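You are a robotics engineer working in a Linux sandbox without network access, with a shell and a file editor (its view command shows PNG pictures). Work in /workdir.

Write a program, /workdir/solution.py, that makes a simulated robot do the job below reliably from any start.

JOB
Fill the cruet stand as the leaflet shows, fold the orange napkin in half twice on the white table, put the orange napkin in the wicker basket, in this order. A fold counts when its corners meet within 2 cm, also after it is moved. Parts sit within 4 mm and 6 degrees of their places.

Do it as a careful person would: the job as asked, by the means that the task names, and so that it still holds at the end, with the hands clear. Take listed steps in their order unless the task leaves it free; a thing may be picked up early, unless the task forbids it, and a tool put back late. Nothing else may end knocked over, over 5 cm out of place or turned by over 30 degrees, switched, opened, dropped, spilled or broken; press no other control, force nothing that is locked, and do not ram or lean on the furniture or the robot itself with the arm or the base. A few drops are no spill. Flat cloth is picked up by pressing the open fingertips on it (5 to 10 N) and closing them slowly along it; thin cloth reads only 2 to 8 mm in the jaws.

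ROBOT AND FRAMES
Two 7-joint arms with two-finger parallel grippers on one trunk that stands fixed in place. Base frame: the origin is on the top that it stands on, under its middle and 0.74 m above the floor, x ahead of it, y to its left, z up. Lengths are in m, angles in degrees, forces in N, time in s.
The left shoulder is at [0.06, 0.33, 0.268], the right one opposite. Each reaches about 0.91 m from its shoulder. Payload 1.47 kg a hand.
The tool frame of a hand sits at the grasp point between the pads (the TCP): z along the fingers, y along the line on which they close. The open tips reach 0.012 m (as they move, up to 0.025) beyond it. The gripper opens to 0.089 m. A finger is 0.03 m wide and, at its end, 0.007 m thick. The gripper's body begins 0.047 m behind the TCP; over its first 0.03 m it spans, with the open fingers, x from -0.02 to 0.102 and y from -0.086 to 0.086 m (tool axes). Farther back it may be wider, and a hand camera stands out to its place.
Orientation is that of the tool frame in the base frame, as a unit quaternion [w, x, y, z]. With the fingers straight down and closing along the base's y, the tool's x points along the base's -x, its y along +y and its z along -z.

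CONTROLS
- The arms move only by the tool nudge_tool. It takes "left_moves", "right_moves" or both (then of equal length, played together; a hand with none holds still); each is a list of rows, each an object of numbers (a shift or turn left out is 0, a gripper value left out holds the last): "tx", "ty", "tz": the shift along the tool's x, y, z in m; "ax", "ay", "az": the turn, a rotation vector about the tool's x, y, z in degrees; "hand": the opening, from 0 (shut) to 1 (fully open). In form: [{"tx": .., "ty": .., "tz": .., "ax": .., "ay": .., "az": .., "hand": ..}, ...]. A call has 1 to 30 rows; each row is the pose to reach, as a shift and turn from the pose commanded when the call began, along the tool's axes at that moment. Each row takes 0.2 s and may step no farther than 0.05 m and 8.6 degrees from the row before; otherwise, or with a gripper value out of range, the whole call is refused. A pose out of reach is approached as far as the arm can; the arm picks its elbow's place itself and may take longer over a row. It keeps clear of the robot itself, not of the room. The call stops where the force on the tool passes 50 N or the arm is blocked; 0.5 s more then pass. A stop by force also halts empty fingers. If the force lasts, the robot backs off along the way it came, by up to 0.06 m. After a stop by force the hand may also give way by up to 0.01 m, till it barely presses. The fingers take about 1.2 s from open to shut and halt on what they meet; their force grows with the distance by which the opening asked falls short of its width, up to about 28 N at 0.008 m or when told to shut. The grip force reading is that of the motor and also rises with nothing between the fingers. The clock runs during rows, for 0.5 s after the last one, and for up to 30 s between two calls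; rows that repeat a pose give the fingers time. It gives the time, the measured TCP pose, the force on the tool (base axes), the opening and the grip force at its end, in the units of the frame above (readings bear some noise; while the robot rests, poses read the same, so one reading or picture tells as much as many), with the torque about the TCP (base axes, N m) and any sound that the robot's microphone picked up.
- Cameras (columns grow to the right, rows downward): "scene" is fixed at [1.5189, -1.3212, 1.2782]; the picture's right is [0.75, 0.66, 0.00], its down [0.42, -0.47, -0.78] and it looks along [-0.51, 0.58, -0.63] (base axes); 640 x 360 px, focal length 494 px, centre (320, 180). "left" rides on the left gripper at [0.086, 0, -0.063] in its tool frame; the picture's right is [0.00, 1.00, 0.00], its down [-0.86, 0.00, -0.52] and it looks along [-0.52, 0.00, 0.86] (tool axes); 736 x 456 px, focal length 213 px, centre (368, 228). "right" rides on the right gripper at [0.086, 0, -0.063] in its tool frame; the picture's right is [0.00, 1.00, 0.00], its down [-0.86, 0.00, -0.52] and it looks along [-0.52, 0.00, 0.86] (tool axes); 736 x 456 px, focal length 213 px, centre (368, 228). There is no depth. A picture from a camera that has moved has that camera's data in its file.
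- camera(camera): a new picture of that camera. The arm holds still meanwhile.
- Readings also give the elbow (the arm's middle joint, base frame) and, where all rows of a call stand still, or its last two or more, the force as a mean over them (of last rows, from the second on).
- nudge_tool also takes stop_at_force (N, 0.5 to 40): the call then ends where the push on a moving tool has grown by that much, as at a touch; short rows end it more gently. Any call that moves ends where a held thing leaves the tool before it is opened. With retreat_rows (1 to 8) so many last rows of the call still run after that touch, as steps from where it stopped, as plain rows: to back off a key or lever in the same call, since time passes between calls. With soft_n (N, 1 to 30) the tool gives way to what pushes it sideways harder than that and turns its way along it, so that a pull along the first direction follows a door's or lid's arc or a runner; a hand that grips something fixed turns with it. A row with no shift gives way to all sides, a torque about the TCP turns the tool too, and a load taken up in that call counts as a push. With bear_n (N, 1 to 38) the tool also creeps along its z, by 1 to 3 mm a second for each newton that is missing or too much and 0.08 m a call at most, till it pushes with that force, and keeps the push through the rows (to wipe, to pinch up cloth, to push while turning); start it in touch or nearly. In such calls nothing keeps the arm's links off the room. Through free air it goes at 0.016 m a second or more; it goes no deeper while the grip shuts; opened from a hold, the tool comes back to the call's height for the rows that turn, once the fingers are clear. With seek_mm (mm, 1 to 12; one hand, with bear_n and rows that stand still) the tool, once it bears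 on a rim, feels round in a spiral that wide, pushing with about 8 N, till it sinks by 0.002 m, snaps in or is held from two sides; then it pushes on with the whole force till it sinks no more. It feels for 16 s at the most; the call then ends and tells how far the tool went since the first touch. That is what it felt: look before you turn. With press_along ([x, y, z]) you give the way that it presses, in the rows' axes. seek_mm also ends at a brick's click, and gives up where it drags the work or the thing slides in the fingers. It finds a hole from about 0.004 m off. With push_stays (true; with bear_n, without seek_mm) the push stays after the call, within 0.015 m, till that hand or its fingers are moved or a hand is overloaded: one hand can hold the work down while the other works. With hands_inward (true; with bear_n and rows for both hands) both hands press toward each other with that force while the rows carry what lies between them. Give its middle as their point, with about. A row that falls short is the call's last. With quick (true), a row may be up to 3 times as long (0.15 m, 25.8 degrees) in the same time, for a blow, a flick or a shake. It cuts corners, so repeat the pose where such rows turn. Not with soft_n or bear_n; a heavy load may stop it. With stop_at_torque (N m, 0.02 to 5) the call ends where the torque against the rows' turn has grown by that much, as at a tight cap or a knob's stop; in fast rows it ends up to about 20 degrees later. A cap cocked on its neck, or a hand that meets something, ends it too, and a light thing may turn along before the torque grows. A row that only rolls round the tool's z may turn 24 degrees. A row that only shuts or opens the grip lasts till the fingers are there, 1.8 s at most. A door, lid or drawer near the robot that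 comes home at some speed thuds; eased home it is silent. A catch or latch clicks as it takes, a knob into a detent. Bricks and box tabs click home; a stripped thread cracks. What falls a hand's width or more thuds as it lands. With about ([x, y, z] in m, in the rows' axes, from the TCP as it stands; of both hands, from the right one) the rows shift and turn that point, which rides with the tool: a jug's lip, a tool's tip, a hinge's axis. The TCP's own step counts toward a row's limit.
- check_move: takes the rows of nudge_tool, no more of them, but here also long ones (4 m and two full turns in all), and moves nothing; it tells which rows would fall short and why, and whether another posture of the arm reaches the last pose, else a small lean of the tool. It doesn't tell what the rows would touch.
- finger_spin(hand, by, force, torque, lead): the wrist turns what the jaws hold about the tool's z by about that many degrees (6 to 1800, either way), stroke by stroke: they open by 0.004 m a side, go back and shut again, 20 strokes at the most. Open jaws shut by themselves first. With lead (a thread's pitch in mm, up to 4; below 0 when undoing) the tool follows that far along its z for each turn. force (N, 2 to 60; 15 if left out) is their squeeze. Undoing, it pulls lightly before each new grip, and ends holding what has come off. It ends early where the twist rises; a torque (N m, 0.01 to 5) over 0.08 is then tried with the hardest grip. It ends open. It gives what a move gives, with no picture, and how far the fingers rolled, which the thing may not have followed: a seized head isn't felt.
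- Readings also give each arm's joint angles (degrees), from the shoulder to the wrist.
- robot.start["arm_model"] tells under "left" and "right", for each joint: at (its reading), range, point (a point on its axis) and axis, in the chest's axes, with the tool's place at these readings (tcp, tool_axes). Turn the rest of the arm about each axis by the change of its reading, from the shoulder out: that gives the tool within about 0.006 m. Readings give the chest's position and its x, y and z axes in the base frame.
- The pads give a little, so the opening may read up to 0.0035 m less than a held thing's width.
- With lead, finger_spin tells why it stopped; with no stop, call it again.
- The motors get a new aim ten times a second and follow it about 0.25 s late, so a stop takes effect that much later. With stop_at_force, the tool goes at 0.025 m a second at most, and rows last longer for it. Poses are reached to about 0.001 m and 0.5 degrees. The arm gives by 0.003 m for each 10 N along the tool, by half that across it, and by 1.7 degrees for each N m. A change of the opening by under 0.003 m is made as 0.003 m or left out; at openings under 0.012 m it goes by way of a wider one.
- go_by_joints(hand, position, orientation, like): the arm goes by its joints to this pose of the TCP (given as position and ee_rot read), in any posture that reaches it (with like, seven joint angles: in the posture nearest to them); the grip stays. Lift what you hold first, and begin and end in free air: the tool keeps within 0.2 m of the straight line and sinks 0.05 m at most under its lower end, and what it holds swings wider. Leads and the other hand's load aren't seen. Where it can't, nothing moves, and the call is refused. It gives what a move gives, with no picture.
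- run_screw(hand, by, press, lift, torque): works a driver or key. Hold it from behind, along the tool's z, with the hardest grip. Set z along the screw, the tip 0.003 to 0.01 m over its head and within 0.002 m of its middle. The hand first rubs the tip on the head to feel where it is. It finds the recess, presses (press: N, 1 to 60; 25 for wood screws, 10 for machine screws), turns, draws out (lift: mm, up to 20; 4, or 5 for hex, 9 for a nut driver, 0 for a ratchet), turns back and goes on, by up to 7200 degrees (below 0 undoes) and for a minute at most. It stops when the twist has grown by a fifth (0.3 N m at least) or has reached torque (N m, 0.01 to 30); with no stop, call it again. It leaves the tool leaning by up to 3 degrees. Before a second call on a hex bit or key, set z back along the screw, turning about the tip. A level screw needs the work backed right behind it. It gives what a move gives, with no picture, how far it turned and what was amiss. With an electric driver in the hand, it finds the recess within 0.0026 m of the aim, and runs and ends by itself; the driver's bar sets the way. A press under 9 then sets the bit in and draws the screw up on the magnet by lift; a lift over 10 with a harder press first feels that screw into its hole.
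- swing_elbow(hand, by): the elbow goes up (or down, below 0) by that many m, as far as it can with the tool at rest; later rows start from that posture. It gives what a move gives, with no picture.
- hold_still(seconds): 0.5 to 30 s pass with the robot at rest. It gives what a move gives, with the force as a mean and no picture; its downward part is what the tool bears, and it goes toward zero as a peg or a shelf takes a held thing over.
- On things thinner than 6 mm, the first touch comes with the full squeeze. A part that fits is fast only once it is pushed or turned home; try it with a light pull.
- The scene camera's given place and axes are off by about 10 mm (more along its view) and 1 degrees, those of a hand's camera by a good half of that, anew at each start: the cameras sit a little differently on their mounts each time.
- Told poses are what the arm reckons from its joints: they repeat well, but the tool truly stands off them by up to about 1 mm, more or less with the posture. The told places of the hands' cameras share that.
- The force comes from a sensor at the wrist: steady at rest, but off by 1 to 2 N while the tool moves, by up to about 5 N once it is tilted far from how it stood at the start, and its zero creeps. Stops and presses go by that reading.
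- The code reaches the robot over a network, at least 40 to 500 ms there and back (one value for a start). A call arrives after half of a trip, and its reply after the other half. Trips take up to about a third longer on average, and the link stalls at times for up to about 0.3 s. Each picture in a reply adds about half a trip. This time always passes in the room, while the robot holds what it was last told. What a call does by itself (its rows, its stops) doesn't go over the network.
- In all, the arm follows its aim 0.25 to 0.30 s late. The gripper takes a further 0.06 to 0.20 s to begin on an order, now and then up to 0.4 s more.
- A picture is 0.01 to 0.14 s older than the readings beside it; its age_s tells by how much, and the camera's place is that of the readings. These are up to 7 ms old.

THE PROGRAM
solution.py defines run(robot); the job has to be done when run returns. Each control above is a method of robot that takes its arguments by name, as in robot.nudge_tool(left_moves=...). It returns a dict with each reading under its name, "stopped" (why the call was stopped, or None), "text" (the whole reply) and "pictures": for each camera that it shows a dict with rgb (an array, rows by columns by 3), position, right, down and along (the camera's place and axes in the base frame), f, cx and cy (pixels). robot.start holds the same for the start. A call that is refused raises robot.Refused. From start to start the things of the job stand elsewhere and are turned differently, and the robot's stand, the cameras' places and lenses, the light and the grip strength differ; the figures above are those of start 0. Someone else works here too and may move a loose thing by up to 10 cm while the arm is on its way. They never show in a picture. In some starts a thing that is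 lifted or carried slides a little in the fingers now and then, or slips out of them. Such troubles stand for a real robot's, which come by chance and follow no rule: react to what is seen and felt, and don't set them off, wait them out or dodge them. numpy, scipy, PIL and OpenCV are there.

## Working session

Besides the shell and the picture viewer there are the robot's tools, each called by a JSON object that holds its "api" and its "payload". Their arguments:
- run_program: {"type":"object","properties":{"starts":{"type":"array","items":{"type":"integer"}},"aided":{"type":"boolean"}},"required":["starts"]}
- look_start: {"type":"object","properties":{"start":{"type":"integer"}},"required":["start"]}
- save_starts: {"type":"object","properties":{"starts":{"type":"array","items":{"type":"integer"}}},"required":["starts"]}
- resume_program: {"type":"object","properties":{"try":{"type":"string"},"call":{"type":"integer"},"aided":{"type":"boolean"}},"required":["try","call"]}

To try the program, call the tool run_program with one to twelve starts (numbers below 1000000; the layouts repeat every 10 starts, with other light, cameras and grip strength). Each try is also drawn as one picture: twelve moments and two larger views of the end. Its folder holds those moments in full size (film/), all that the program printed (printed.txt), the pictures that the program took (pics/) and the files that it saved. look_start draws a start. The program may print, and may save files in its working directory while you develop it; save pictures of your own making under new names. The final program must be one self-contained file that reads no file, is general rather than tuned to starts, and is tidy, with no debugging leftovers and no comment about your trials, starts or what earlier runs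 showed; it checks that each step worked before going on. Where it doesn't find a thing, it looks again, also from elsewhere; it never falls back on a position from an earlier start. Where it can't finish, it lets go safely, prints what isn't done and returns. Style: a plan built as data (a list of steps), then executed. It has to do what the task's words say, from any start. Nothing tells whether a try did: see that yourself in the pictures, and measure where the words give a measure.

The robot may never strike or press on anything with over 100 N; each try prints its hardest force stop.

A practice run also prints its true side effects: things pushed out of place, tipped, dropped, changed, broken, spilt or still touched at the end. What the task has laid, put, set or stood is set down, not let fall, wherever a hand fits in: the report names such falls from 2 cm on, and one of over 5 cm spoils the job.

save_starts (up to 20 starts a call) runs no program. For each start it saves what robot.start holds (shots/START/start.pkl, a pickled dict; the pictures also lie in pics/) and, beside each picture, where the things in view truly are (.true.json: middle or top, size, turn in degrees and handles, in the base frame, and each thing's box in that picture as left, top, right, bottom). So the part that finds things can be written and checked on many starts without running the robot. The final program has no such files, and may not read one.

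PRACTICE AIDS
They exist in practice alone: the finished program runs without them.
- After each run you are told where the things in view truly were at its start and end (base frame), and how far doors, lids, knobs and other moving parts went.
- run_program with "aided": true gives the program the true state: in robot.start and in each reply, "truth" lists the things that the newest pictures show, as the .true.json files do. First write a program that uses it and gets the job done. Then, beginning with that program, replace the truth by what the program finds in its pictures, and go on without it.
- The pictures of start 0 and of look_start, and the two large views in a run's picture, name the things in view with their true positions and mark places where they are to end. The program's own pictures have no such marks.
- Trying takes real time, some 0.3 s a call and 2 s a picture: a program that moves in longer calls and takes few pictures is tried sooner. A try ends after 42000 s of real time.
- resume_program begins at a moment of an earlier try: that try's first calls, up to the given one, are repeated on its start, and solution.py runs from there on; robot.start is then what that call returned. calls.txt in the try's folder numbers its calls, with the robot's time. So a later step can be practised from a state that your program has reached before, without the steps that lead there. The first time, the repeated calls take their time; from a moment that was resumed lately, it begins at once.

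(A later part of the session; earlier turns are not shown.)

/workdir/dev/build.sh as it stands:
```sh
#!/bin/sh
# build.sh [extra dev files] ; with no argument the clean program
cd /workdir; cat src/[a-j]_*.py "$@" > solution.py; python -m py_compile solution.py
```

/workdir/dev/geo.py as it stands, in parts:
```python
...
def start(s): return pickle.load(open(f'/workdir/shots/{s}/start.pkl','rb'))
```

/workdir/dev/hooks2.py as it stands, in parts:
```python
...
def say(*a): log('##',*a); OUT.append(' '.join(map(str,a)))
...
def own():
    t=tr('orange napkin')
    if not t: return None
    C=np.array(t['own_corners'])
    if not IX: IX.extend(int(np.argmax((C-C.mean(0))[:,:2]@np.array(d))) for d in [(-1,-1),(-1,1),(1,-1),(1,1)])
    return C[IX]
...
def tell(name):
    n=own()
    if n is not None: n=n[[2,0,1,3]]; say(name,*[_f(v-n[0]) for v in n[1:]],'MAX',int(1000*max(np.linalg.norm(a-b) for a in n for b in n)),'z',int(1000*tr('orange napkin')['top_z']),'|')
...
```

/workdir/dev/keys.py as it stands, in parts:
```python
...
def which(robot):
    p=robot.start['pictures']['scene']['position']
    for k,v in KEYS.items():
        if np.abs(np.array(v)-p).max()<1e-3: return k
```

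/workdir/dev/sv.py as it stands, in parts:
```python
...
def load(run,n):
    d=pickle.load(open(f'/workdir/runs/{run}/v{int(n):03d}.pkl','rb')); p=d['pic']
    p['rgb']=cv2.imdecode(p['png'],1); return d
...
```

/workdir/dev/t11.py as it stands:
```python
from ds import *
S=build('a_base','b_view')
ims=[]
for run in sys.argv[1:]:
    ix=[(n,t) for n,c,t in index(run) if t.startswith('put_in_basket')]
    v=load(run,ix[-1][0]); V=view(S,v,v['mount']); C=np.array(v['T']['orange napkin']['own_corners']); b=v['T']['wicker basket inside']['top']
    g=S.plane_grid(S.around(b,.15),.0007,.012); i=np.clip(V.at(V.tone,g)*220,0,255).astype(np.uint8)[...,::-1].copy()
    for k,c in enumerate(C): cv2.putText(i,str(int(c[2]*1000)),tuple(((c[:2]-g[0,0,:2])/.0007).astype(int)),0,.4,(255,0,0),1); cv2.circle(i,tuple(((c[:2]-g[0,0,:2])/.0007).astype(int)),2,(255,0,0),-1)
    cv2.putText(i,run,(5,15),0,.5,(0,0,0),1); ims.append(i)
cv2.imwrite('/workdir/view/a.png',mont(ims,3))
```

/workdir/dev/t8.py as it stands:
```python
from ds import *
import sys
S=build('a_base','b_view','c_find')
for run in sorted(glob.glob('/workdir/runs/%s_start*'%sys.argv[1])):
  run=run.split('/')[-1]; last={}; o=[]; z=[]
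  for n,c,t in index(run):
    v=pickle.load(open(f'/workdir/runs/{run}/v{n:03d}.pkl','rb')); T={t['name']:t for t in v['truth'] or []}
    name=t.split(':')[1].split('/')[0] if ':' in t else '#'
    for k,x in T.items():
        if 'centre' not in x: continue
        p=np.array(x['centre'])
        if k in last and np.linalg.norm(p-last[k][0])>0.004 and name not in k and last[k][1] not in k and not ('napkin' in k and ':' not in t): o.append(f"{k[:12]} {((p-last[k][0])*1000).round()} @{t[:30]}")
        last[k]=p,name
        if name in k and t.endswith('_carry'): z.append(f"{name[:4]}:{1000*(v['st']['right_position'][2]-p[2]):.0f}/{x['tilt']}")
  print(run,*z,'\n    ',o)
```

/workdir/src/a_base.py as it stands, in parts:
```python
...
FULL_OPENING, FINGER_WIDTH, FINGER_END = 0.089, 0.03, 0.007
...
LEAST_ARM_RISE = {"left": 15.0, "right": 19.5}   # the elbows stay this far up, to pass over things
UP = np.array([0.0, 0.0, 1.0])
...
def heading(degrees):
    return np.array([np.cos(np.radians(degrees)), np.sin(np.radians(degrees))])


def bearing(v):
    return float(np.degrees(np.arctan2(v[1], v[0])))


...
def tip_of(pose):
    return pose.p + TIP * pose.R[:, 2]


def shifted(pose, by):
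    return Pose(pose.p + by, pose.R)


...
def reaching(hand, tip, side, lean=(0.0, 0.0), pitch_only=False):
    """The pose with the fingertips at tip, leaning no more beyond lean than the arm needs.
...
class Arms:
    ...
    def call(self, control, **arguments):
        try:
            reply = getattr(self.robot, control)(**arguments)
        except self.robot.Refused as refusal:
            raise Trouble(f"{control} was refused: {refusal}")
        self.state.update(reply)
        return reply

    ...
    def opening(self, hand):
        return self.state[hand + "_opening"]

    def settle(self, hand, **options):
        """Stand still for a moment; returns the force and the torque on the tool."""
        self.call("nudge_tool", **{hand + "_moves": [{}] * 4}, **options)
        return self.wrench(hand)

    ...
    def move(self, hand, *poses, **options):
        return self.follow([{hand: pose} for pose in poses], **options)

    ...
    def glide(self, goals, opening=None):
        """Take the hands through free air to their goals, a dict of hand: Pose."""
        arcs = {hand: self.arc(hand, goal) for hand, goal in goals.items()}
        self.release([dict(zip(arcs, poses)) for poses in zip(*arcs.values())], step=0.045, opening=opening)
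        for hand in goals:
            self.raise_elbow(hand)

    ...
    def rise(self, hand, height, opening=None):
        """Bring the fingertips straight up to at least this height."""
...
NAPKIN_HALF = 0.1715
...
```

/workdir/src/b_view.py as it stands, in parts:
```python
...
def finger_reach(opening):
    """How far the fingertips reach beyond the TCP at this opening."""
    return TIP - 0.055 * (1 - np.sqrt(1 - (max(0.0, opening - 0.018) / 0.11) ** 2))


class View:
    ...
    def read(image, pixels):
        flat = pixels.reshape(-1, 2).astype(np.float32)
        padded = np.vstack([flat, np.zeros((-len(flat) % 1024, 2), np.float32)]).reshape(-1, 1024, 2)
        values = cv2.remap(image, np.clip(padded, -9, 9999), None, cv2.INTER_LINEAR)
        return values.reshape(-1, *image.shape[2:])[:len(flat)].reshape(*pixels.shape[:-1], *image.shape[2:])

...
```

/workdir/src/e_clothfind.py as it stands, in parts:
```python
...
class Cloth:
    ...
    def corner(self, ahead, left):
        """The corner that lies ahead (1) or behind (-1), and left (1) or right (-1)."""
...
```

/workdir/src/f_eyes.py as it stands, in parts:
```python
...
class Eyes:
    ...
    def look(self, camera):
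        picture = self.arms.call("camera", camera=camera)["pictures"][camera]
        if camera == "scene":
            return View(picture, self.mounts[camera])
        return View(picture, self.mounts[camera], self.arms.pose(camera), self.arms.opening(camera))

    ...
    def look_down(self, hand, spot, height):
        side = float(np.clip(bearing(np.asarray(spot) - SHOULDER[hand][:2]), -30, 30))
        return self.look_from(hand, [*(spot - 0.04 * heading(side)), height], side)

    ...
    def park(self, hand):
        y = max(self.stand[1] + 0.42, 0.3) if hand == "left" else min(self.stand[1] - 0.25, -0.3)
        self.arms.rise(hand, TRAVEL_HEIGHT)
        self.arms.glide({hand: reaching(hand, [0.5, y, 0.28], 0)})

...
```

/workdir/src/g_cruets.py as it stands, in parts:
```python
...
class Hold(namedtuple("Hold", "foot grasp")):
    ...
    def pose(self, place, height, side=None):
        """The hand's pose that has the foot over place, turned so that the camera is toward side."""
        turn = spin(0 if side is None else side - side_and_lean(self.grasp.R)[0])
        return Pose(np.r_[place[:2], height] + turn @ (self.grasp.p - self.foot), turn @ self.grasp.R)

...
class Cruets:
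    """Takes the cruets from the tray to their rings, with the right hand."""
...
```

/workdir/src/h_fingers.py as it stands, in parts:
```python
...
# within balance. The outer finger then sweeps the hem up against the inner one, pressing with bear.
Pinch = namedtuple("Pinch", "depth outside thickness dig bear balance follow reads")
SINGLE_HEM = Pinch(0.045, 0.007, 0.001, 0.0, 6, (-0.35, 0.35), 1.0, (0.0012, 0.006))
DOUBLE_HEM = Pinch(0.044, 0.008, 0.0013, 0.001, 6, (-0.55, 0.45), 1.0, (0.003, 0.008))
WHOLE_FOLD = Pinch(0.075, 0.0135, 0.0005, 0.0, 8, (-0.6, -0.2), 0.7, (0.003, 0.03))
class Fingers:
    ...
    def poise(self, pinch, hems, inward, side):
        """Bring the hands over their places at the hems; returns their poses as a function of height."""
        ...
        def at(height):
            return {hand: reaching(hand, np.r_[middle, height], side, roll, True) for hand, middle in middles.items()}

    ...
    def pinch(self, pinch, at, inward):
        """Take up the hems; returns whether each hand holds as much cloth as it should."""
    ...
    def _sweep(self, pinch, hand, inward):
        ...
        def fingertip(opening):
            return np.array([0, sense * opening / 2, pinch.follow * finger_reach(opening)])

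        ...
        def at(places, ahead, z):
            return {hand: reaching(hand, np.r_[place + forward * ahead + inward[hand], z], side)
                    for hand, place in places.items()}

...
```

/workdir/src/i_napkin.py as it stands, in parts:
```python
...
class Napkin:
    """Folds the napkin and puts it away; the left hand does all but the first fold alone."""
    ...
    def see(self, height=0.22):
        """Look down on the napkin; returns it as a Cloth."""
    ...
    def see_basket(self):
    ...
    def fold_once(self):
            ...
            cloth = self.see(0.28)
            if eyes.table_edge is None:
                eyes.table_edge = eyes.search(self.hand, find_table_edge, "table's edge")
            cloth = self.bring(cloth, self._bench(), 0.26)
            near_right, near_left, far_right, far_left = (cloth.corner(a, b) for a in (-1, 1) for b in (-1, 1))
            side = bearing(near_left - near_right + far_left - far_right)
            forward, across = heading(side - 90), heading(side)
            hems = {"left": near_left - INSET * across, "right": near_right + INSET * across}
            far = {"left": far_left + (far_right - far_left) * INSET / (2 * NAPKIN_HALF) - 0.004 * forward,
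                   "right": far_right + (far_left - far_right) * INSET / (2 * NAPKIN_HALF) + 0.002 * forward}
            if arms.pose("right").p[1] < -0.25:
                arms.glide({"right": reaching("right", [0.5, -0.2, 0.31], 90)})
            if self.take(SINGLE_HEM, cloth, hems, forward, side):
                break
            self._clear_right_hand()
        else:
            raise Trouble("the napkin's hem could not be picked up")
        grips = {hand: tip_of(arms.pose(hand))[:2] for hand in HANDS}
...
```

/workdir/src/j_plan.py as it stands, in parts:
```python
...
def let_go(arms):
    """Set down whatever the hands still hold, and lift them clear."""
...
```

View /workdir/view/a.png

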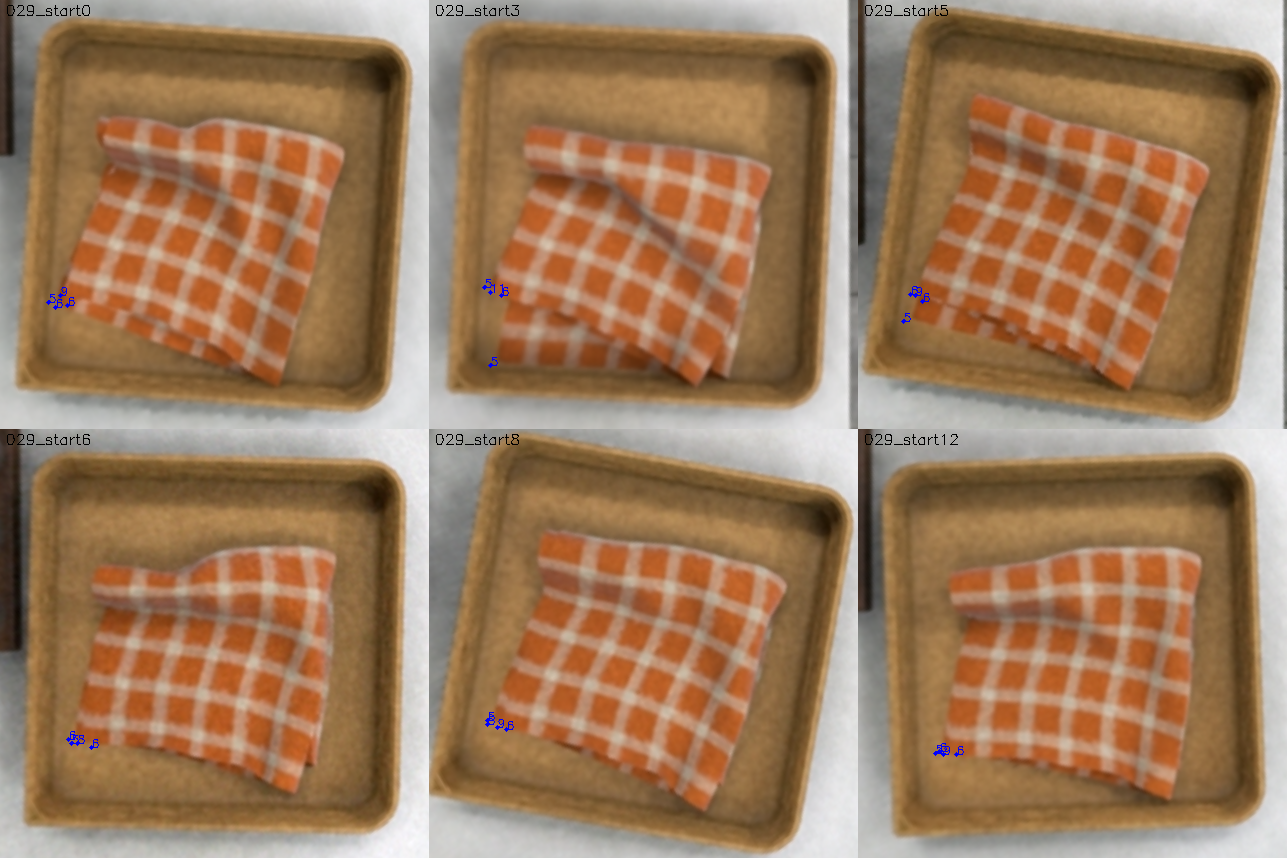

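```bash
cd /workdir
grep -n "def carry" -A62 dev/e23.py | cut -c1-220; for r in runs/028_start*; do echo $r $(tail -c 900 $r/printed.txt | tr '\n' ' ' | sed 's/.*FOLD2/FOLD2/' | cut -c1-420); done
```

```text
runs/028_start0 FOLD2 (-15,0) (-100,127,16) (14,203) max 205 z 34
runs/028_start1 FOLD2 (-9,3) (0,-1) (-6,0) max 9 z 33 SLID (1,-9) (0,2) (2,-5) max 11 z 32 c it 0 t 1.6 o 0.0035 moved (7,-4) (7,-4) (8,-4) (8,-2) rim (3,-17) (3,-11) (3,-19,7) max 20 z 195 over (-3,-16) (0,-10) (-2,-17) max 17 z 195 BASKET (-3,-18) (0,-11) (-3,-16) max 18 z 71 outline (-95,-49) (16,-115) (49,28) (-108,49)
runs/028_start10 FOLD2 (-9,2) (2,-1) (-8,0,7) max 12 z 28 SLID (3,-9) (-1,2) (4,-6,7) max 11 z 27 c it 1 t 1.4 o 0.0032 moved (5,-5) (6,-5) (6,-7) (6,-5) rim (3,-7) (3,-3) (10,-10) max 14 z 168 over (1,-9) (4,-8) (7,-20) max 21 z 168 BASKET (1,-9) (3,-8) (7,-20) max 21 z 47 outline (-100,66) (-86,-79) (60,-108) (59,62)
runs/028_start12 FOLD2 (-13,-2) (-4,-7) (-14,-7,8) max 17 z 41 TROUBLE c:slide the left hand fell short of its goal
runs/028_start2 FOLD2 (-12,-1) (-2,-4) (-10,-1,9) max 13 z 33 TROUBLE c:slide the left hand fell short of its goal
runs/028_start22 FOLD2 (-15,-4) (0,-5) (-12,-7) max 15 z 37 TROUBLE c:slide the left hand fell short of its goal
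runs/028_start3 FOLD2 (-8,2) (3,1) (-10,2,9) max 15 z 33 SLID (8,-1) (-3,-1) (9,-1,8) max 14 z 32 c it 1 t 0.8 o 0.0074 moved (-20,-2) (-20,-1) (-22,-3) (-21,-8) rim (8,2) (-3,-8) (8,-12) max 14 z 111 over (7,1) (-2,-7) (10,-13) max 16 z 111 BASKET (7,0) (-3,-7) (7,-15,8) max 18 z 35 outline (-115,50) (-70,-88) (89,-48) (49,105)
runs/028_start4 FOLD2 (-15,-4) (1,-5) (-11,-6,9) max 16 z 36 SLID (11,-11) (3,3) (9,-6,9) max 16 z 36 c it 0 t 0.4 o 0.0045 moved (14,-7) (12,-9) (8,-11,10) (3,-12) rim (11,-8,18) (8,-3,12) (4,10,28) max 30 z 187 over (14,-6,19) (15,3,13) (14,17,29) max 36 z 187 BASKET (3,-19) (4,-1) (7,6) max 25 z 53 outline (-79,53) (-91,-88) (33,-73) (53,30)
runs/028_start5 FOLD2 (-6,2) (2,-4) (-8,-2,8) max 11 z 34 SLID (2,-6) (1,4) (4,-3,8) max 10 z 34 c it 3 t 1.8 o 0.0032 moved (0,-3) (0,-3) (0,-3) (0,-2) rim (2,-5) (1,4) (5,-1) max 9 z 140 over (3,-7) (7,1) (11,-5) max 12 z 140 BASKET (2,-7) (6,1) (8,-5) max 10 z 46 outline (-113,56) (-66,-91) (70,-95) (53,68)
runs/028_start7 FOLD2 (-13,0) (-3,-2) (-11,-3,8) max 13 z 25 SLID (7,-12) (3,-2) (7,-8,7) max 13 z 25 c it 0 t 0.4 o 0.0076 moved (16,-14) (15,-14) (13,-15,11) (5,-15) rim (9,-22) (6,-20) (5,-29) max 29 z 125 over (19,-25,-19) (21,-23,-18) (12,-28,-16) max 36 z 125 BASKET (5,-41) (7,-33) (-4,-33) max 41 z 52 outline (-106,31) (-74,-108) (40,-67) (57,82)
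runs/028_start8 FOLD2 (-13,-1) (-6,-6) (-12,-6,8) max 15 z 38 SLID (13,4) (5,7) (11,8,8) max 15 z 27 c it 5 t 2.1 o 0.0132 moved (-8,3) (-9,3) (-11,3) (-11,4) rim (12,7) (3,3) (10,7) max 13 z 109 over (12,5) (5,0) (10,3,7) max 14 z 111 BASKET (12,5) (4,2) (11,6) max 13 z 35 outline (-99,67) (-82,-66) (87,-63) (68,86)
runs/028_start9 FOLD2 (-12,0) (-4,-1) (-11,12,29) max 33 z 41 SLID (12,-1) (3,0) (6,-13,26) max 29 z 27 c it 1 t 1.3 o 0.0056 moved (-2,8) (-1,9) (-3,9) (-5,11,-9) rim (12,4) (3,2) (10,-8) max 14 z 124 over (9,5,7) (0,2) (9,-8,11) max 16 z 123 BASKET (11,3) (2,1) (9,-11,9) max 16 z 44 outline (-102,65) (-75,-75) (89,-53) (62,95)
```

```bash
cd /workdir; wc -l dev/e23.py; grep -n "def \|^VAR\|^V=" dev/e23.py | cut -c1-160; awk '/c:slide/{f=1} f' dev/e23.py | head -50 | cut -c1-260; for r in runs/02[4-7]_start*; do l=$(tail -c 1000 $r/printed.txt | tr '\n' ' ' | grep -o 'SLID.*' | sed 's/outline.*//; s/ z [0-9]*//g' | cut -c1-260); [ -n "$l" ] && echo ${r#runs/} $l; done
```

```text
184 dev/e23.py
3:def reach(h,tip,side,lean=(0,0),pitch_only=False):
10:def place(ty,B,a):
25:def route(c0,a0,c1,a1,half,ty,B):
28:    def gap(c,a): return np.linalg.norm(np.maximum(np.abs((O-c)@spin(a)[:2,:2])-half,0),axis=1).min()
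37:def run(robot):
39:    def pic(s,*cs):
44:    def tell(name,n): print(name,*[f(v-n[0]) for v in n[1:]],'max',int(1000*max(np.linalg.norm(a-b) for a in n for b in n)),'z',int(1000*TRUTH['orange napkin
45:    def outline(d):
47:    def go(goal,op=None):
49:    def free(*W,**kw):
52:    def slide(c,a,path):
61:    def press(at,op,t,bear,U,aim=0):
75:    def squeeze(T,U,fixed,bear,extra=0,comp=1,step=0.005,late=False):
89:    def take(name,hems,D,t,depth,extra,side,outside=0.008,bear=6,aim=0,comp=1,step=0.005,late=False,fixed=1):
97:    def square(name,hem,D,side,depth,bear,end,floor=0.0):
109:    def spread(hs,U,wide):
117:    def fold(name,got,ends,U,sd,short,sweep,slack=0):
            tag('c:slide'); slide(c,a,[(p,q+a) for p,q in route(c,0,stage,turn,0.095,ty,B)])
            n=pic('c:slid',h); tell('SLID',n); O=outl(); c=O.mean(0); D=bearing(-E); sd=D-90
            off=heading(sd)*np.sign((n[0,:2]-c)@heading(sd))*along; hem=c+E*np.sort((O-c)@E)[2:].mean()+off
            mid=take('c',{h:hem},D,0.0005,depth,0,sd,0.0885-depth,bear,aim,0.7)[h]
            A.move(h,at(mid,0.04,sd),step=0.008); end=b+E*(0.097-depth)+off
            A.move(h,at(mid+E*0.01,high,sd),at(mid+E*0.09,high,sd),step=0.012); tell(' rim',pic('c:rim',h))
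            A.move(h,at(end-E*0.06,high,sd),step=0.012); tell(' over',pic('c:over',h))
            A.move(h,at(end-E*0.02,0.045,sd),at(end,0.018,sd),step=0.01); spread([h],E,0.036)
        else:
            apex=O[np.argmax(np.linalg.norm(O-n[0,:2],axis=1))]; Hs=yb-100; E=heading(Hs); stage=b+Fb@[0.0,0.172]-E*0.1215; turn=(Hs-bearing(apex-c))%360; a=-turn/2-10
            tag('c:slide'); slide(c,a,[(p,q+a) for p,q in route(c,0,stage,turn,0.095,ty,B)])
            n=pic('c:slid',h); tell('SLID',n); O=outl(); c=O.mean(0); apex=O[np.argmax((O-c)@E)]; Hs=bearing(apex-n[0,:2]); E=heading(Hs)
            if mode=='apex':
                rel=90; op=min(0.0885,depth+0.012); mid=take('c',{h:apex},Hs+180,0.0015,depth,0,Hs+rel,op-depth,bear,aim,0.7)[h]
            else:
                rel=180; mid=take('c',{h:apex-E*depth-heading(Hs+90)*0.04},Hs+90,0.0,0.08425,0,Hs+rel,0.00425,bear,0,0.7,fixed=0)[h]
            He=yb-135; E2=heading(He); end=b+E2*(0.132-depth); via=b+Fb@[0.04,0.07]; A.move(h,at(mid,0.04,Hs+rel),step=0.008)
            A.move(h,at(mid+E*0.01,0.075,Hs+rel),at((mid+via)/2,high,Hs+rel),at(via,high,(Hs+wrap(He-Hs)*0.6)+rel),step=0.012); tell(' rim',pic('c:rim',h))
            A.move(h,at(end-E2*0.075,high,He+rel),step=0.012); tell(' over',pic('c:over',h))
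            A.move(h,at(end-E2*0.025,0.055,He+rel),at(end,0.018,He+rel),step=0.01); pic('c:down',h); sd=He+rel
            if mode=='apex': spread([h],E2,0.036)
            else: A.grip([h],0.05)
        free({h:shifted(A.pose(h),UP*0.04)},{h:at(b+[-0.03,0.03],0.18,sd)},step=0.02); n=pic('c:done',h); tell('BASKET',n)
        print(' outline',*[f((p-b)@Fb) for p in outl()])
    except Trouble as e:
        print('TROUBLE',TAG[0],e); pic('trouble','right','left')
024_start1 SLID (3,1) (1,4) (-3,-4) max 9 c-0.0000 o 0.0038 moved (3,10) (3,10) (2,9) (0,2) rim (1,1) (-4,4) (-9,-10) max 15 over (2,1) (-6,3) (-12,-12) max 19 down (0,3) (-8,5) (-12,-11) max 18 o 0.0038 BASKET (0,3) (-8,5) (-12,-12) max 19 open 0.23 centre (-3,10)
024_start10 SLID (3,2) (0,1) (-4,-6) max 10 c.0019 o 0.0035 moved (-20,14) (-21,14) (-20,13) (-13,0) rim (2,-2) (1,-8) (6,-28) max 28 over (-3,-2) (-4,-10,-7) (-1,-30,-12) max 32 down (-1,-5) (-2,-17) (1,-37) max 37 o 0.0035 BASKET (-2,-5) (-3,-16) (0,-35) max 35 ope
024_start3 SLID (5,1) (1,5) (-1,2) max 6 c.0023 o 0.0035 moved (-7,11) (-7,11) (-9,10) (-9,10) rim (6,-1) (0,1) (-2,2) max 8 over (11,-19) (3,-14) (2,-16) max 21 down (12,-18) (5,-15) (4,-16) max 21 o 0.0035 BASKET (13,-16) (5,-14) (4,-14) max 20 open 0.22 centre (-
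024_start5 SLID (4,0) (3,-1) (2,-9) max 9 c.0012 o 0.0032 moved (-38,21) (-39,23) (-38,21) (-32,11) rim (5,-3) (3,-7) (7,-24) max 25 over (1,-3) (-4,-6) (-5,-21,-12) max 24 down (4,-8) (0,-13) (0,-30) max 30 o 0.0029 BASKET (3,-8) (-1,-13) (-1,-29) max 29 open 0.24
024_start9 SLID (0,-9) (1,7) (19,-16,17) max 33 c.0018 o 0.0044 moved (7,-3) (6,-2) (7,-3) (1,-3) rim (-4,-6) (-9,13) (0,-5,17) max 26 over (-7,-2) (-14,21) (-11,7,18) max 25 down (-7,-2) (-15,21) (-10,-4,17) max 30 o 0.0044 BASKET (-7,-3) (-14,20) (-9,-7,18) max 32
025_start1 SLID (5,-4) (9,27) (19,23,8) max 31 c it 3 t 1.1 o 0.0046 moved (-13,-4) (-12,0) (-20,-2) (-14,-4) rim (12,6,-7) (6,29,-11) (30,32,-10) max 44 over (10,13) (-2,34,18) (21,41,20) max 50 BASKET (12,12) (4,37) (30,42) max 51 centre (-9,22)
025_start12 SLID (11,-7) (8,14) (5,4) max 21 c it 2 t 1.4 o 0.0047 moved (12,15) (12,15) (14,15) (13,12) rim (9,-14) (4,5) (-1,-10) max 19 over (12,-18) (4,-2) (-3,-18) max 21 BASKET (9,-19) (3,-1) (-6,-15) max 21 centre (8,4)
025_start2 SLID (5,-5) (0,14) (5,6) max 19 c it 3 t 1.6 o 0.0029 moved (3,8) (3,9) (4,10) (3,7) rim (5,-4) (0,12) (5,-2) max 16 over (9,-23) (3,-8) (10,-27) max 28 BASKET (9,-22) (4,-7) (11,-25) max 27 centre (9,7)
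025_start22 SLID (2,1) (3,13) (2,11) max 13 c it 1 t 1.3 o 0.0039 moved (0,13) (0,13) (0,13) (-5,6) rim (2,1) (4,12) (2,3) max 12 over (2,1) (6,6) (4,-3) max 9 BASKET (2,0) (5,5) (7,-8) max 13 centre (0,3)
025_start3 SLID (2,-1) (-3,12) (3,8,7) max 14 c it 0 t 1.3 o 0.0043 moved (-6,20) (-6,20) (-6,20) (-3,7) rim (3,-1) (-3,9) (7,-6) max 18 over (2,-1) (-1,0,7) (11,-10,-7) max 20 BASKET (3,-3) (0,1) (13,-15) max 20 centre (-5,9)
025_start4 SLID (10,3) (9,19) (0,14) max 21 c it 4 t 2.1 o 0.0032 moved (-12,12) (-12,13) (-15,12) (-8,5) rim (11,2) (9,11) (6,1) max 14 over (22,-20) (13,-12) (11,-20) max 29 BASKET (23,-18) (14,-9) (12,-18) max 29 centre (3,6)
026_start0 SLID (6,1) (-54,-47) (-9,17,8) max 78 c it 2 t 1.9 o 0.0056 moved (3,11) (4,10) (0,13) (5,10) rim (14,-1) (-51,-1,45) (10,30) max 81 over (15,-11) (-49,-12,43) (12,20) max 81 BASKET (17,-8) (-46,-49) (10,17) max 86 centre (-4,10)
026_start1 SLID (-1,-1) (-8,18) (3,9,16) max 21 c it 1 t 1.5 o 0.0038 moved (1,13) (1,14) (1,14) (-4,10,-7) rim (2,15) (5,17) (15,37,17) max 43 over (1,12) (4,14) (11,35,21) max 42 BASKET (3,0) (8,19) (23,21) max 31 centre (9,0)
026_start10 SLID (8,-3) (-64,-55) (5,5,17) max 92 c it 0 t 0.6 o 0.0075 moved (0,5) (0,6) (0,7) (0,6) rim (7,10) (-58,3,59) (17,28,12) max 91 over (9,8) (-54,8,55) (20,32,11) max 89 BASKET (11,3) (-53,-38,9) (21,30) max 100 centre (1,-3)
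026_start22 SLID (1,-9) (-8,3) (-6,-17) max 20 c it 0 t 0.2 o 0.012 moved (-1,9) (-1,8) (-1,9) (-2,9) rim (3,-17) (-4,-2) (-1,-18) max 18 over (5,-18,7) (-1,-3) (3,-21,11) max 23 BASKET (3,-19) (-1,-4) (-1,-24) max 24 centre (8,9)
026_start5 SLID (11,-13) (-7,-7) (7,-22) max 23 c it 1 t 1.0 o 0.0076 moved (1,9) (0,9) (0,9) (-1,10) rim (8,8,17) (3,56,-28) (12,37,-27) max 65 over (4,17,20) (-8,105,-15) (-4,94,13) max 106 BASKET (11,-8) (1,85) (6,60) max 93 centre (2,13)
026_start8 SLID (5,0) (-5,11) (-3,7) max 14 c it 1 t 1.3 o 0.0032 moved (0,6) (1,6) (2,5) (7,-4) rim (-2,10) (3,10) (13,23,21) max 33 over (-1,11) (3,12) (8,27,24) max 37 BASKET (4,12) (7,21) (3,50) max 50 centre (5,-14)
026_start9 SLID (8,-5) (3,12) (7,4) max 18 c it 1 t 1.2 o 0.004 moved (-7,15) (-7,16) (-8,17) (-7,13) rim (4,10) (7,23) (17,16,13) max 26 over (6,8) (10,12) (21,11,16) max 28 BASKET (9,17) (11,43) (17,36) max 44 centre (7,5)
027_start0 SLID (7,-6) (3,16) (8,6) max 22 c it 0 t 1.1 o 0.0124 moved (4,8) (5,11) (6,14) (5,14) rim (8,-11) (4,16) (8,2) max 27 over (9,-11,9) (4,11,-7) (8,1,15) max 27 BASKET (8,-14) (5,17) (8,0) max 31 centre (-8,18) TROUBLE q:go the left hand fell short of its go
027_start1 SLID (10,-2) (0,7) (13,7) max 15 c it 0 t 1.5 o 0.0035 moved (-10,-17) (-10,-10) (-12,-10) (-13,-7) rim (11,4) (-1,14) (14,20) max 24 over (9,1) (-3,12) (13,21) max 24 BASKET (8,-3) (-4,9) (14,17) max 22 centre (-9,7) q it 1 t 2.7 o 0.0161 SQUARED (8,-4) (-
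027_start10 SLID (11,0) (3,5) (13,5,8) max 16 c it 1 t 1.1 o 0.0067 moved (-2,-2) (-2,-1) (-4,0) (-1,2) rim (10,2) (1,9) (14,12) max 18 over (10,2) (0,7) (12,9) max 15 BASKET (8,1) (-1,6) (9,7,8) max 13 centre (-1,-7) q it 3 t 2.9 o 0.0168 SQUARED (9,-1) (7,16,10) (10,
027_start12 SLID (12,-1) (2,8) (10,8,8) max 15 c it 1 t 1.2 o 0.012 moved (-7,-10) (-7,-6) (-8,-4) (-8,-2) rim (13,0) (4,11) (11,10) max 15 over (14,0) (7,12) (13,10,7) max 17 BASKET (14,-3) (9,11) (13,8,8) max 17 centre (5,6) q it 0 t 3.1 o 0.0187 SQUARED (16,-3) (11,
027_start3 SLID (13,1) (2,8) (11,9,7) max 15 c it 1 t 1.3 o 0.0125 moved (0,2) (0,2) (-1,2) (-2,3) rim (11,4) (-1,11) (7,15) max 16 over (11,4) (-2,12) (6,15) max 16 BASKET (10,3) (0,12) (7,13) max 15 centre (1,10) q it 1 t 2.7 o 0.0152 SQUARED (11,2) (0,16) (6,18) ma
027_start4 SLID (17,3) (1,5) (7,7) max 17 c it 0 t 1.3 o 0.0127 moved (-4,-5) (-5,-3) (-7,-4) (-8,-3) rim (16,5) (0,5) (5,8) max 16 over (15,-12,17) (-2,-13,16) (3,-10,21) max 25 BASKET (13,-20) (-3,-19) (2,-15) max 23 centre (0,16) TROUBLE q:go the left hand fell sho
027_start5 SLID (9,-2) (-2,23) (0,16) max 27 c it 1 t 0.9 o 0.004 moved (-5,-5) (-5,-4) (-9,-5) (-2,-1) rim (13,4) (-12,15,-8) (12,43) max 44 over (11,4) (-12,16) (-1,30,7) max 30 BASKET (10,-1) (-12,20) (-10,10) max 30 centre (-4,6) q it 3 t 2.1 o 0.0204 SQUARED (9,-
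027_start7 SLID (13,0) (1,4) (12,3,7) max 14 c it 4 t 1.9 o 0.0124 moved (-2,0) (-2,2) (-4,1) (-4,4) rim (5,-29) (-9,-26) (2,-23) max 29 over (1,-38,37) (-14,-39,34) (-4,-37,42) max 56 BASKET (-3,-37,-28) (-19,-36,-29) (-7,-34,-23) max 49 centre (-1,30) q it 5 t 5.7 o
027_start8 SLID (12,3) (5,11) (15,12) max 20 c it 2 t 1.4 o 0.0084 moved (-4,-8) (-5,-4) (-7,-4) (-7,-1) rim (14,-4) (6,7) (18,11) max 21 over (13,-12) (6,-1) (17,2) max 17 BASKET (13,-13) (6,-1) (16,3,7) max 18 centre (-3,-3) q it 1 t 3.0 o 0.0181 SQUARED (12,-12) (5
027_start9 SLID (11,-3) (4,40) (2,2) max 43 c it 3 t 0.2 o 0.004 moved (-5,8) (-3,9) (-5,9) (1,10) rim (1,-50) (-21,-19) (3,-5,32) max 52 over (-25,-95,13) (-52,-63,28) (-48,-101,34) max 116 BASKET (-44,-85,-30) (-63,-50,-30) (-65,-98,-30) max 121 centre (12,15)
```

```bash
cd /workdir; for s in 4 0 5; do echo == $s; grep -E 'fold_again/take/pinch|^## (o|see|F1|F2)' runs/029_start$s/log.txt | sed -n '/F1/,/F2/p' | sed 's/fold_again.take.//; s/J\[.*\]//; s/{.*}//; s/ edge.*own//' | grep -v 'pinch   L[14] ' | cut -c1-250 | head -$([ $s = 4 ] && echo 30 || echo 9); done
```

```text
== 4
## F1 R (-4,6) L (6,-9) |
## see [0.439 0.4  ] 0.0 [0.176 0.355] ['(-161,2)', '(-162,14)', '(1,2)', '(1,6)'] [[0.514, 0.225, 0.005], [0.522, 0.555, 0.002], [0.518, 0.22, 0.001], [0.517, 0.563, 0.001]]
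215 326.6 pinch/_level   L6 [0.4348, 0.5523, 0.0233] F[-0.8, -0.8, 6.9] M[-0.07, 0.16, -0.04] o0.0525 g0.8   
216 329.8 pinch   L13 [0.4347, 0.5286, 0.0261] F[-0.6, 0.8, 6.0] M[-0.05, 0.1, -0.05] o0.0055 g4.2   
217 331.6 pinch   L6 [0.4337, 0.5281, 0.0295] F[0.1, 0.0, 0.1] M[0.0, 0.03, -0.02] o0.0027 g27.6   
## o 2.7 BAD
## see [0.441 0.41 ] -1.7 [0.173 0.349] ['(-164,4)', '(-147,11)', '(1,1)', '(3,-2)'] [[0.513, 0.238, 0.005], [0.517, 0.579, 0.002], [0.517, 0.232, 0.001], [0.513, 0.576, 0.001]]
## see [0.441 0.401] 0.0 [0.173 0.347] ['(-162,0)', '(-152,8)', '(1,2)', '(2,-3)'] [[0.517, 0.231, 0.005], [0.514, 0.569, 0.002], [0.521, 0.225, 0.001], [0.512, 0.566, 0.001]]
238 361.2 pinch/_level   L6 [0.4278, 0.5538, 0.0237] F[-1.5, 0.1, 5.7] M[0.04, 0.07, 0.0] o0.052 g0.5   
239 365.1 pinch   L13 [0.43, 0.5296, 0.0267] F[1.5, -0.2, 5.7] M[-0.1, 0.13, -0.02] o0.0027 g27.9   
240 366.9 pinch   L6 [0.4281, 0.529, 0.0298] F[0.3, 0.2, 0.5] M[-0.04, 0.04, -0.04] o0.0025 g27.8   
## o 2.5 BAD
## see [0.439 0.408] -0.3 [0.173 0.35 ] ['(-163,0)', '(-148,5)', '(2,1)', '(3,4)'] [[0.516, 0.238, 0.005], [0.511, 0.579, 0.002], [0.519, 0.231, 0.001], [0.513, 0.574, 0.001]]
251 383.0 pinch/_level   L6 [0.4269, 0.5637, 0.0235] F[-0.9, -0.9, 6.6] M[-0.05, 0.14, -0.03] o0.0525 g0.5   
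252 386.2 pinch   L13 [0.4275, 0.5395, 0.026] F[0.1, 0.2, 6.5] M[-0.04, 0.13, -0.05] o0.0045 g7.2   
253 388.0 pinch   L6 [0.4266, 0.5391, 0.0293] F[0.4, 0.1, 0.1] M[0.0, 0.08, -0.04] o0.0032 g2.7   
## o 3.2 
## see [0.439 0.322] -1.0 [0.176 0.177] ['(-98,-93)', '(-97,62)', '(2,-4)', '(80,68)'] [[0.514, 0.239, 0.003], [0.521, 0.236, 0.007], [0.518, 0.231, 0.001], [0.449, 0.338, 0.003]]
## F2 (-4,8) (3,5) (-69,107) MAX 127 z 40 |
== 0
## F1 R (-11,6) L (1,-9) |
## see [0.44  0.247] -1.1 [0.174 0.352] ['(-159,1)', '(-166,14)', '(-1,1)', '(2,-3)'] [[0.514, 0.073, 0.004], [0.526, 0.402, 0.004], [0.525, 0.068, 0.001], [0.525, 0.411, 0.001]]
218 332.5 pinch/_level   L6 [0.438, 0.3989, 0.0234] F[-3.0, -0.4, 7.9] M[-0.01, 0.0, 0.01] o0.052 g1.5   
219 335.7 pinch   L13 [0.4377, 0.3742, 0.0255] F[-0.3, 1.3, 5.5] M[-0.02, -0.04, 0.01] o0.0048 g17.2   
220 337.5 pinch   L6 [0.437, 0.3746, 0.0292] F[-0.3, 0.1, -0.2] M[-0.01, -0.03, 0.01] o0.0044 g16.9   
## o 4.4 
## see [0.441 0.155] 1.8 [0.177 0.178] ['(-158,-18)', '(-164,158)', '(-1,-4)', '(13,164)'] [[0.514, 0.081, 0.002], [0.518, 0.072, 0.002], [0.526, 0.077, 0.001], [0.522, 0.078, 0.005]]
## F2 (-12,4) (-8,-5) (-4,1) MAX 12 z 23 |
== 5
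## F1 R (-12,3) L (4,-9) |
## see [0.439 0.3  ] -1.0 [0.174 0.352] ['(-159,2)', '(-164,15)', '(-1,2)', '(4,-2)'] [[0.513, 0.124, 0.004], [0.526, 0.454, 0.002], [0.524, 0.12, 0.001], [0.523, 0.463, 0.001]]
223 367.5 pinch/_level   L6 [0.4381, 0.4528, 0.0234] F[-2.3, -1.0, 8.0] M[0.05, 0.14, 0.0] o0.0524 g1.3   
224 370.8 pinch   L13 [0.4385, 0.4285, 0.0258] F[0.1, 0.5, 5.2] M[0.09, 0.01, 0.0] o0.004 g27.6   
225 372.7 pinch   L6 [0.4374, 0.4287, 0.0291] F[0.1, -0.5, 0.0] M[0.08, 0.04, -0.01] o0.004 g28.0   
## o 4.0 
## see [0.441 0.207] 0.5 [0.177 0.181] ['(-156,-19)', '(-161,159)', '(0,-4)', '(16,164)'] [[0.513, 0.134, 0.002], [0.522, 0.129, 0.003], [0.525, 0.131, 0.001], [0.519, 0.128, 0.005]]
## F2 (-12,3) (-3,-2) (-6,-3) MAX 12 z 23 |
```

```bash
cd /workdir; grep -n "mode" dev/e23.py | head -5 | cut -c1-400; grep -n "START\|getcwd" dev/*.py | head -5 | cut -c1-200
```

```text
155:        mode,depth,aim,bear,high,along=V['carry']; outl=lambda: np.array(TRUTH['orange napkin']['corners'])[:,:2]; O=outl(); c=O.mean(0); Fb=spin(B['yaw']-90)[:2,:2]; yb=B['yaw']-90
157:        if mode=='loop':
171:            if mode=='apex':
179:            if mode=='apex': spread([h],E2,0.036)
```

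```bash
cd /workdir; grep -n "V=\|KEY\|shots" dev/e23.py dev/hooks.py dev/build.sh 2>/dev/null | cut -c1-300; ls dev; python - <<'E'
import pickle,glob
for s in sorted(int(p.split('/')[-1]) for p in glob.glob('shots/*')):
    st=pickle.load(open(f'shots/{s}/start.pkl','rb')); print(s,round(st['pictures']['scene']['f'],1),st['left_position'][:2],end='; ')
E
```

```text
dev/e23.py:38:    k=which(robot); A=Arms(robot); _note(robot.start); V=VARIANTS[k]; print(*V.values()); ix=[]; X=np.array([1.,0]); Y=np.array([0.,1])
build.sh
collide.py
crop.py
ds.py
e1.py
e10.py
e11.py
e12.py
e13.py
e14.py
e15.py
e16.py
e17.py
e18.py
e19.py
e2.py
e20.py
e21.py
e22.py
e23.py
e3.py
e4.py
e5.py
e6.py
e7.py
e8.py
e9.py
f1.py
fitgeo.py
geo.py
he0.npy
hooks.py
hooks2.py
keys.py
lib0.py
lib1.py
m1.py
mock.py
mock11.py
mock12.py
mock13.py
mock14.py
mock16.py
mock18.py
mock19.py
mock20.py
mock30.py
mock8.py
mont.py
own.py
pairs.py
rect.py
show.py
sv.py
t1.py
t10.py
t11.py
t2.py
t3.py
t4.py
t5.py
t6.py
t7.py
t8.py
t9.py
tags.py
v15.py
v16.py
v17.py
v18.py
v19.py
v20.py
v21.py
v22.py
v23.py
warpfield.py
0 494.5 [0.3589, 0.1569]; 1 318.5 [0.3444, 0.1854]; 2 325.1 [0.4626, 0.0229]; 3 383.5 [0.3623, 0.2877]; 4 308.6 [0.372, 0.2752]; 5 328.3 [0.3508, 0.174]; 6 494.5 [0.37, 0.1286]; 7 395.1 [0.3696, 0.1296]; 8 408.3 [0.5069, 0.0364]; 9 318.4 [0.3861, 0.061]; 10 336.4 [0.3816, 0.0878]; 11 453.4 [0.3358, 0.2016]; 12 315.7 [0.317, 0.0478]; 13 319.9 [0.3594, 0.2919]; 14 494.5 [0.4007, 0.2318]; 15 359.7 [0.3654, 0.1403]; 16 298.4 [0.3724, 0.1199]; 17 374.0 [0.3655, 0.1405]; 18 352.0 [0.3824, 0.0817]; 19 434.9 [0.379, 0.1001]; 20 314.2 [0.3655, 0.1394]; 22 494.5 [0.3835, 0.0781]; 23 361.7 [0.3346, 0.2044]; 24 391.1 [0.4945, 0.3653]; 25 439.2 [0.361, 0.1527]; 28 338.1 [0.3798, 0.093]; 29 374.0 [0.3186, 0.0317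]; 32 320.9 [0.4618, 0.0277]; 38 434.4 [0.3878, 0.0554]; 39 458.6 [0.3819, 0.0883]; 
```

```bash
cd /workdir; cat dev/keys.py | cut -c1-300 | head -12; python - <<'E'
p='src/i_napkin.py'; s=open(p).read()
s=s.replace("/ (2 * NAPKIN_HALF) - 0.004 * forward,","/ (2 * NAPKIN_HALF) - 0.001 * forward,").replace("/ (2 * NAPKIN_HALF) + 0.002 * forward}","/ (2 * NAPKIN_HALF) + 0.007 * forward}")
open(p,'w').write(s)
p='src/h_fingers.py'; s=open(p).read()
s=s.replace("(0.003, 0.008))","(0.0036, 0.008))")
s=s.replace('''"depth outside thickness dig bear balance follow reads")''','''"depth outside thickness dig bear balance follow reads stay", defaults=[1.0])''')
s=s.replace("return np.array([0, sense * opening / 2, pinch.follow","return np.array([0, pinch.stay * sense * opening / 2, pinch.follow")
open(p,'w').write(s)
E
cat > dev/e24.py <<'E'

# (d, opening, bear, height, drag) for the trial on the table and for the carry
VAR={0:((.065,.08,8,.13,.05),(.12,.0885,8,.13,.0)), 1:((.12,.0885,8,.13,.0),(.065,.08,8,.12,.06)),
     2:((.085,.0885,8,.13,.04),(.105,.0885,12,.13,.03)), 3:((.105,.0885,12,.13,.03),(.085,.0885,8,.12,.05)),
     4:((.065,.065,8,.13,.05),(.085,.0885,12,.12,.05)), 5:((.12,.07,10,.14,.03),(.065,.08,12,.10,.06)),
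     6:((.085,.0885,12,.13,.04),(.12,.0885,12,.13,.03)), 7:((.05,.07,8,.13,.06),(.105,.0885,8,.13,.0)),
     8:((.075,.0885,6,.13,.05),(.085,.075,10,.12,.05)), 9:((.105,.0885,8,.13,.0),(.075,.0885,10,.10,.06)),
     12:((.12,.0885,14,.13,.03),(.05,.07,8,.10,.06)), 13:((.075,.0885,10,.10,.05),(.105,.0885,10,.12,.04))}
def ridge(s,hand,V,goal=None):
    d,op,bear,H,drag=V; arms,F=s.arms,s.fingers
    cloth=s.see(0.17); corner,apex=cloth.corner(1,-1),cloth.corner(-1,1); n=own()
    if n is not None: corner=n[:,:2].mean(0)
    E=heading(cloth.turn-45); side=bearing(E); spot=corner-E*d; across=heading(side+90)
    if hand=='right': arms.rise('left',.2); s.eyes.park('left'); arms.glide({"right": reaching("right", [0.55, -0.15, 0.28], side)})
    P=Pinch(op/2,op/2,0.0,0.0,bear,(-.35,.35),0.7,(0,1),0.0)
    say(V); at=F.poise(P,{hand:spot},across,side)
    def lift(h):
        return {k:shifted(v,UP*0.004) for k,v in at(h).items()}
    F.pinch(P,lift,across); s.eyes.look(hand); tell('pinched')
    def to(p,z,sd=side): return reaching(hand,np.r_[p,z],sd)
    grip=tip_of(arms.pose(hand))[:2]; arms.move(hand,to(grip,.04),step=.008); arms.move(hand,to(grip,H),step=.015)
    s.eyes.look(hand); tell('up %.1f'%(1000*arms.opening(hand)))
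    if goal is None: end,E2=grip,E
    else: E2=heading(goal[2]-45); end=goal[:2]+E2*(0.115-d)
    sd=bearing(E2); arms.move(hand,to(end-E2*drag,H,sd),step=.015)
    if goal is not None: s.eyes.look(hand); tell('over')
    arms.move(hand,to(end-E2*drag*.4,.05,sd),to(end,.016,sd),step=.01); s.eyes.look(hand); tell('down')
    arms.settle(hand,bear_n=4); o0=arms.opening(hand)
    rows=[{'tz':finger_reach(o0)-finger_reach(o),'hand':o/FULL_OPENING} for o in np.linspace(.016,op,14)]
    arms.call('nudge_tool',**{hand+'_moves':rows+rows[-1:]*2},bear_n=3)
    arms.rise(hand,.12)
    if goal is not None: s.eyes.look_down(hand,goal[:2],.2)
    else: s.eyes.look(hand)
    tell('BASKET' if goal is not None else 'TABLE')
def carry(s):
    V=VAR[K[0]]; b=s.see_basket(); LEAST_ARM_RISE['left']=10
    ridge(s,'left',V[0]); ridge(s,'right' if b[1]<-0.07 else 'left',V[1],b)
Napkin.put_in_basket=carry
_put=Cruets.put_in_stand
def put_in_stand(s,cruet):
    try: _put(s,cruet)
    except Trouble as e: say('FAILED',e); let_go(s.arms)
Cruets.put_in_stand=put_in_stand
K=[0]; _run2=run
def run(robot): K[0]=which(robot); _run2(robot)
E
dev/build.sh dev/hooks2.py dev/keys.py dev/e24.py;  timeout 500 python dev/mock30.py 0 2 3 8 2>&1 | cut -c1-900
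```

```text
KEYS={0: [1.5189, -1.3212, 1.2782], 1: [0.9404, -0.6714, 1.1221], 2: [1.0626, -0.7783, 1.0618], 3: [1.0503, 0.8657, 1.0641], 4: [1.0118, -0.5262, 1.098], 5: [0.9328, -0.9006, 0.9283], 6: [1.2064, 0.8439, 1.2965], 7: [1.0581, 0.5806, 1.1113], 8: [1.1185, -0.9251, 1.4035], 9: [1.0326, -0.9259, 0.9563]
def which(robot):
    p=robot.start['pictures']['scene']['position']
    for k,v in KEYS.items():
        if np.abs(np.array(v)-p).max()<1e-3: return k
0 195 59 377 5s OK o 4.0 4.0  o 4.0  (0.065, 0.08, 8, 0.13, 0.05) o 4.0  (0.12, 0.0885, 8, 0.13, 0.0) o 4.0 {'slides': [[0.4, 0.25, -25.0], [0.44, 0.245, 0.0]]}
2 198 59 383 5s OK o 4.0 4.0  o 4.0  (0.085, 0.0885, 8, 0.13, 0.04) o 4.0  (0.105, 0.0885, 12, 0.13, 0.03) o 2.0 {'slides': [[0.41, 0.18, -25.0], [0.44, 0.145, 0.0]]}
3 195 59 381 5s OK o 4.0 4.0  o 4.0  (0.105, 0.0885, 12, 0.13, 0.03) o 4.0  (0.085, 0.0885, 8, 0.12, 0.05) o 4.0 {'calibrate/nudge_tool J7left': -172, 'calibrate/park/glide/nudge_tool J7left': -166, 'slides': [[0.395, 0.405, -15.0], [0.44, 0.445, -0.0]], 'fold_once/lay/lay_over/stroke/nudge_tool r-basket': 8, 'carry/ridge/rise/nudge_tool reachleft': [0.73, 0.11, 0.15], 'carry/ridge/look_down/rise/nudge_tool reachleft': [0.73, 0.11, 0.16]}
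8 209 61 396 6s OK peppe setdown o 4.0 4.0  o 4.0  (0.075, 0.0885, 6, 0.13, 0.05) o 4.0  (0.085, 0.075, 10, 0.12, 0.05) o 2.0 {'slides': [[0.4, 0.18, -30.0], [0.44, 0.145, 0.0]]}
```

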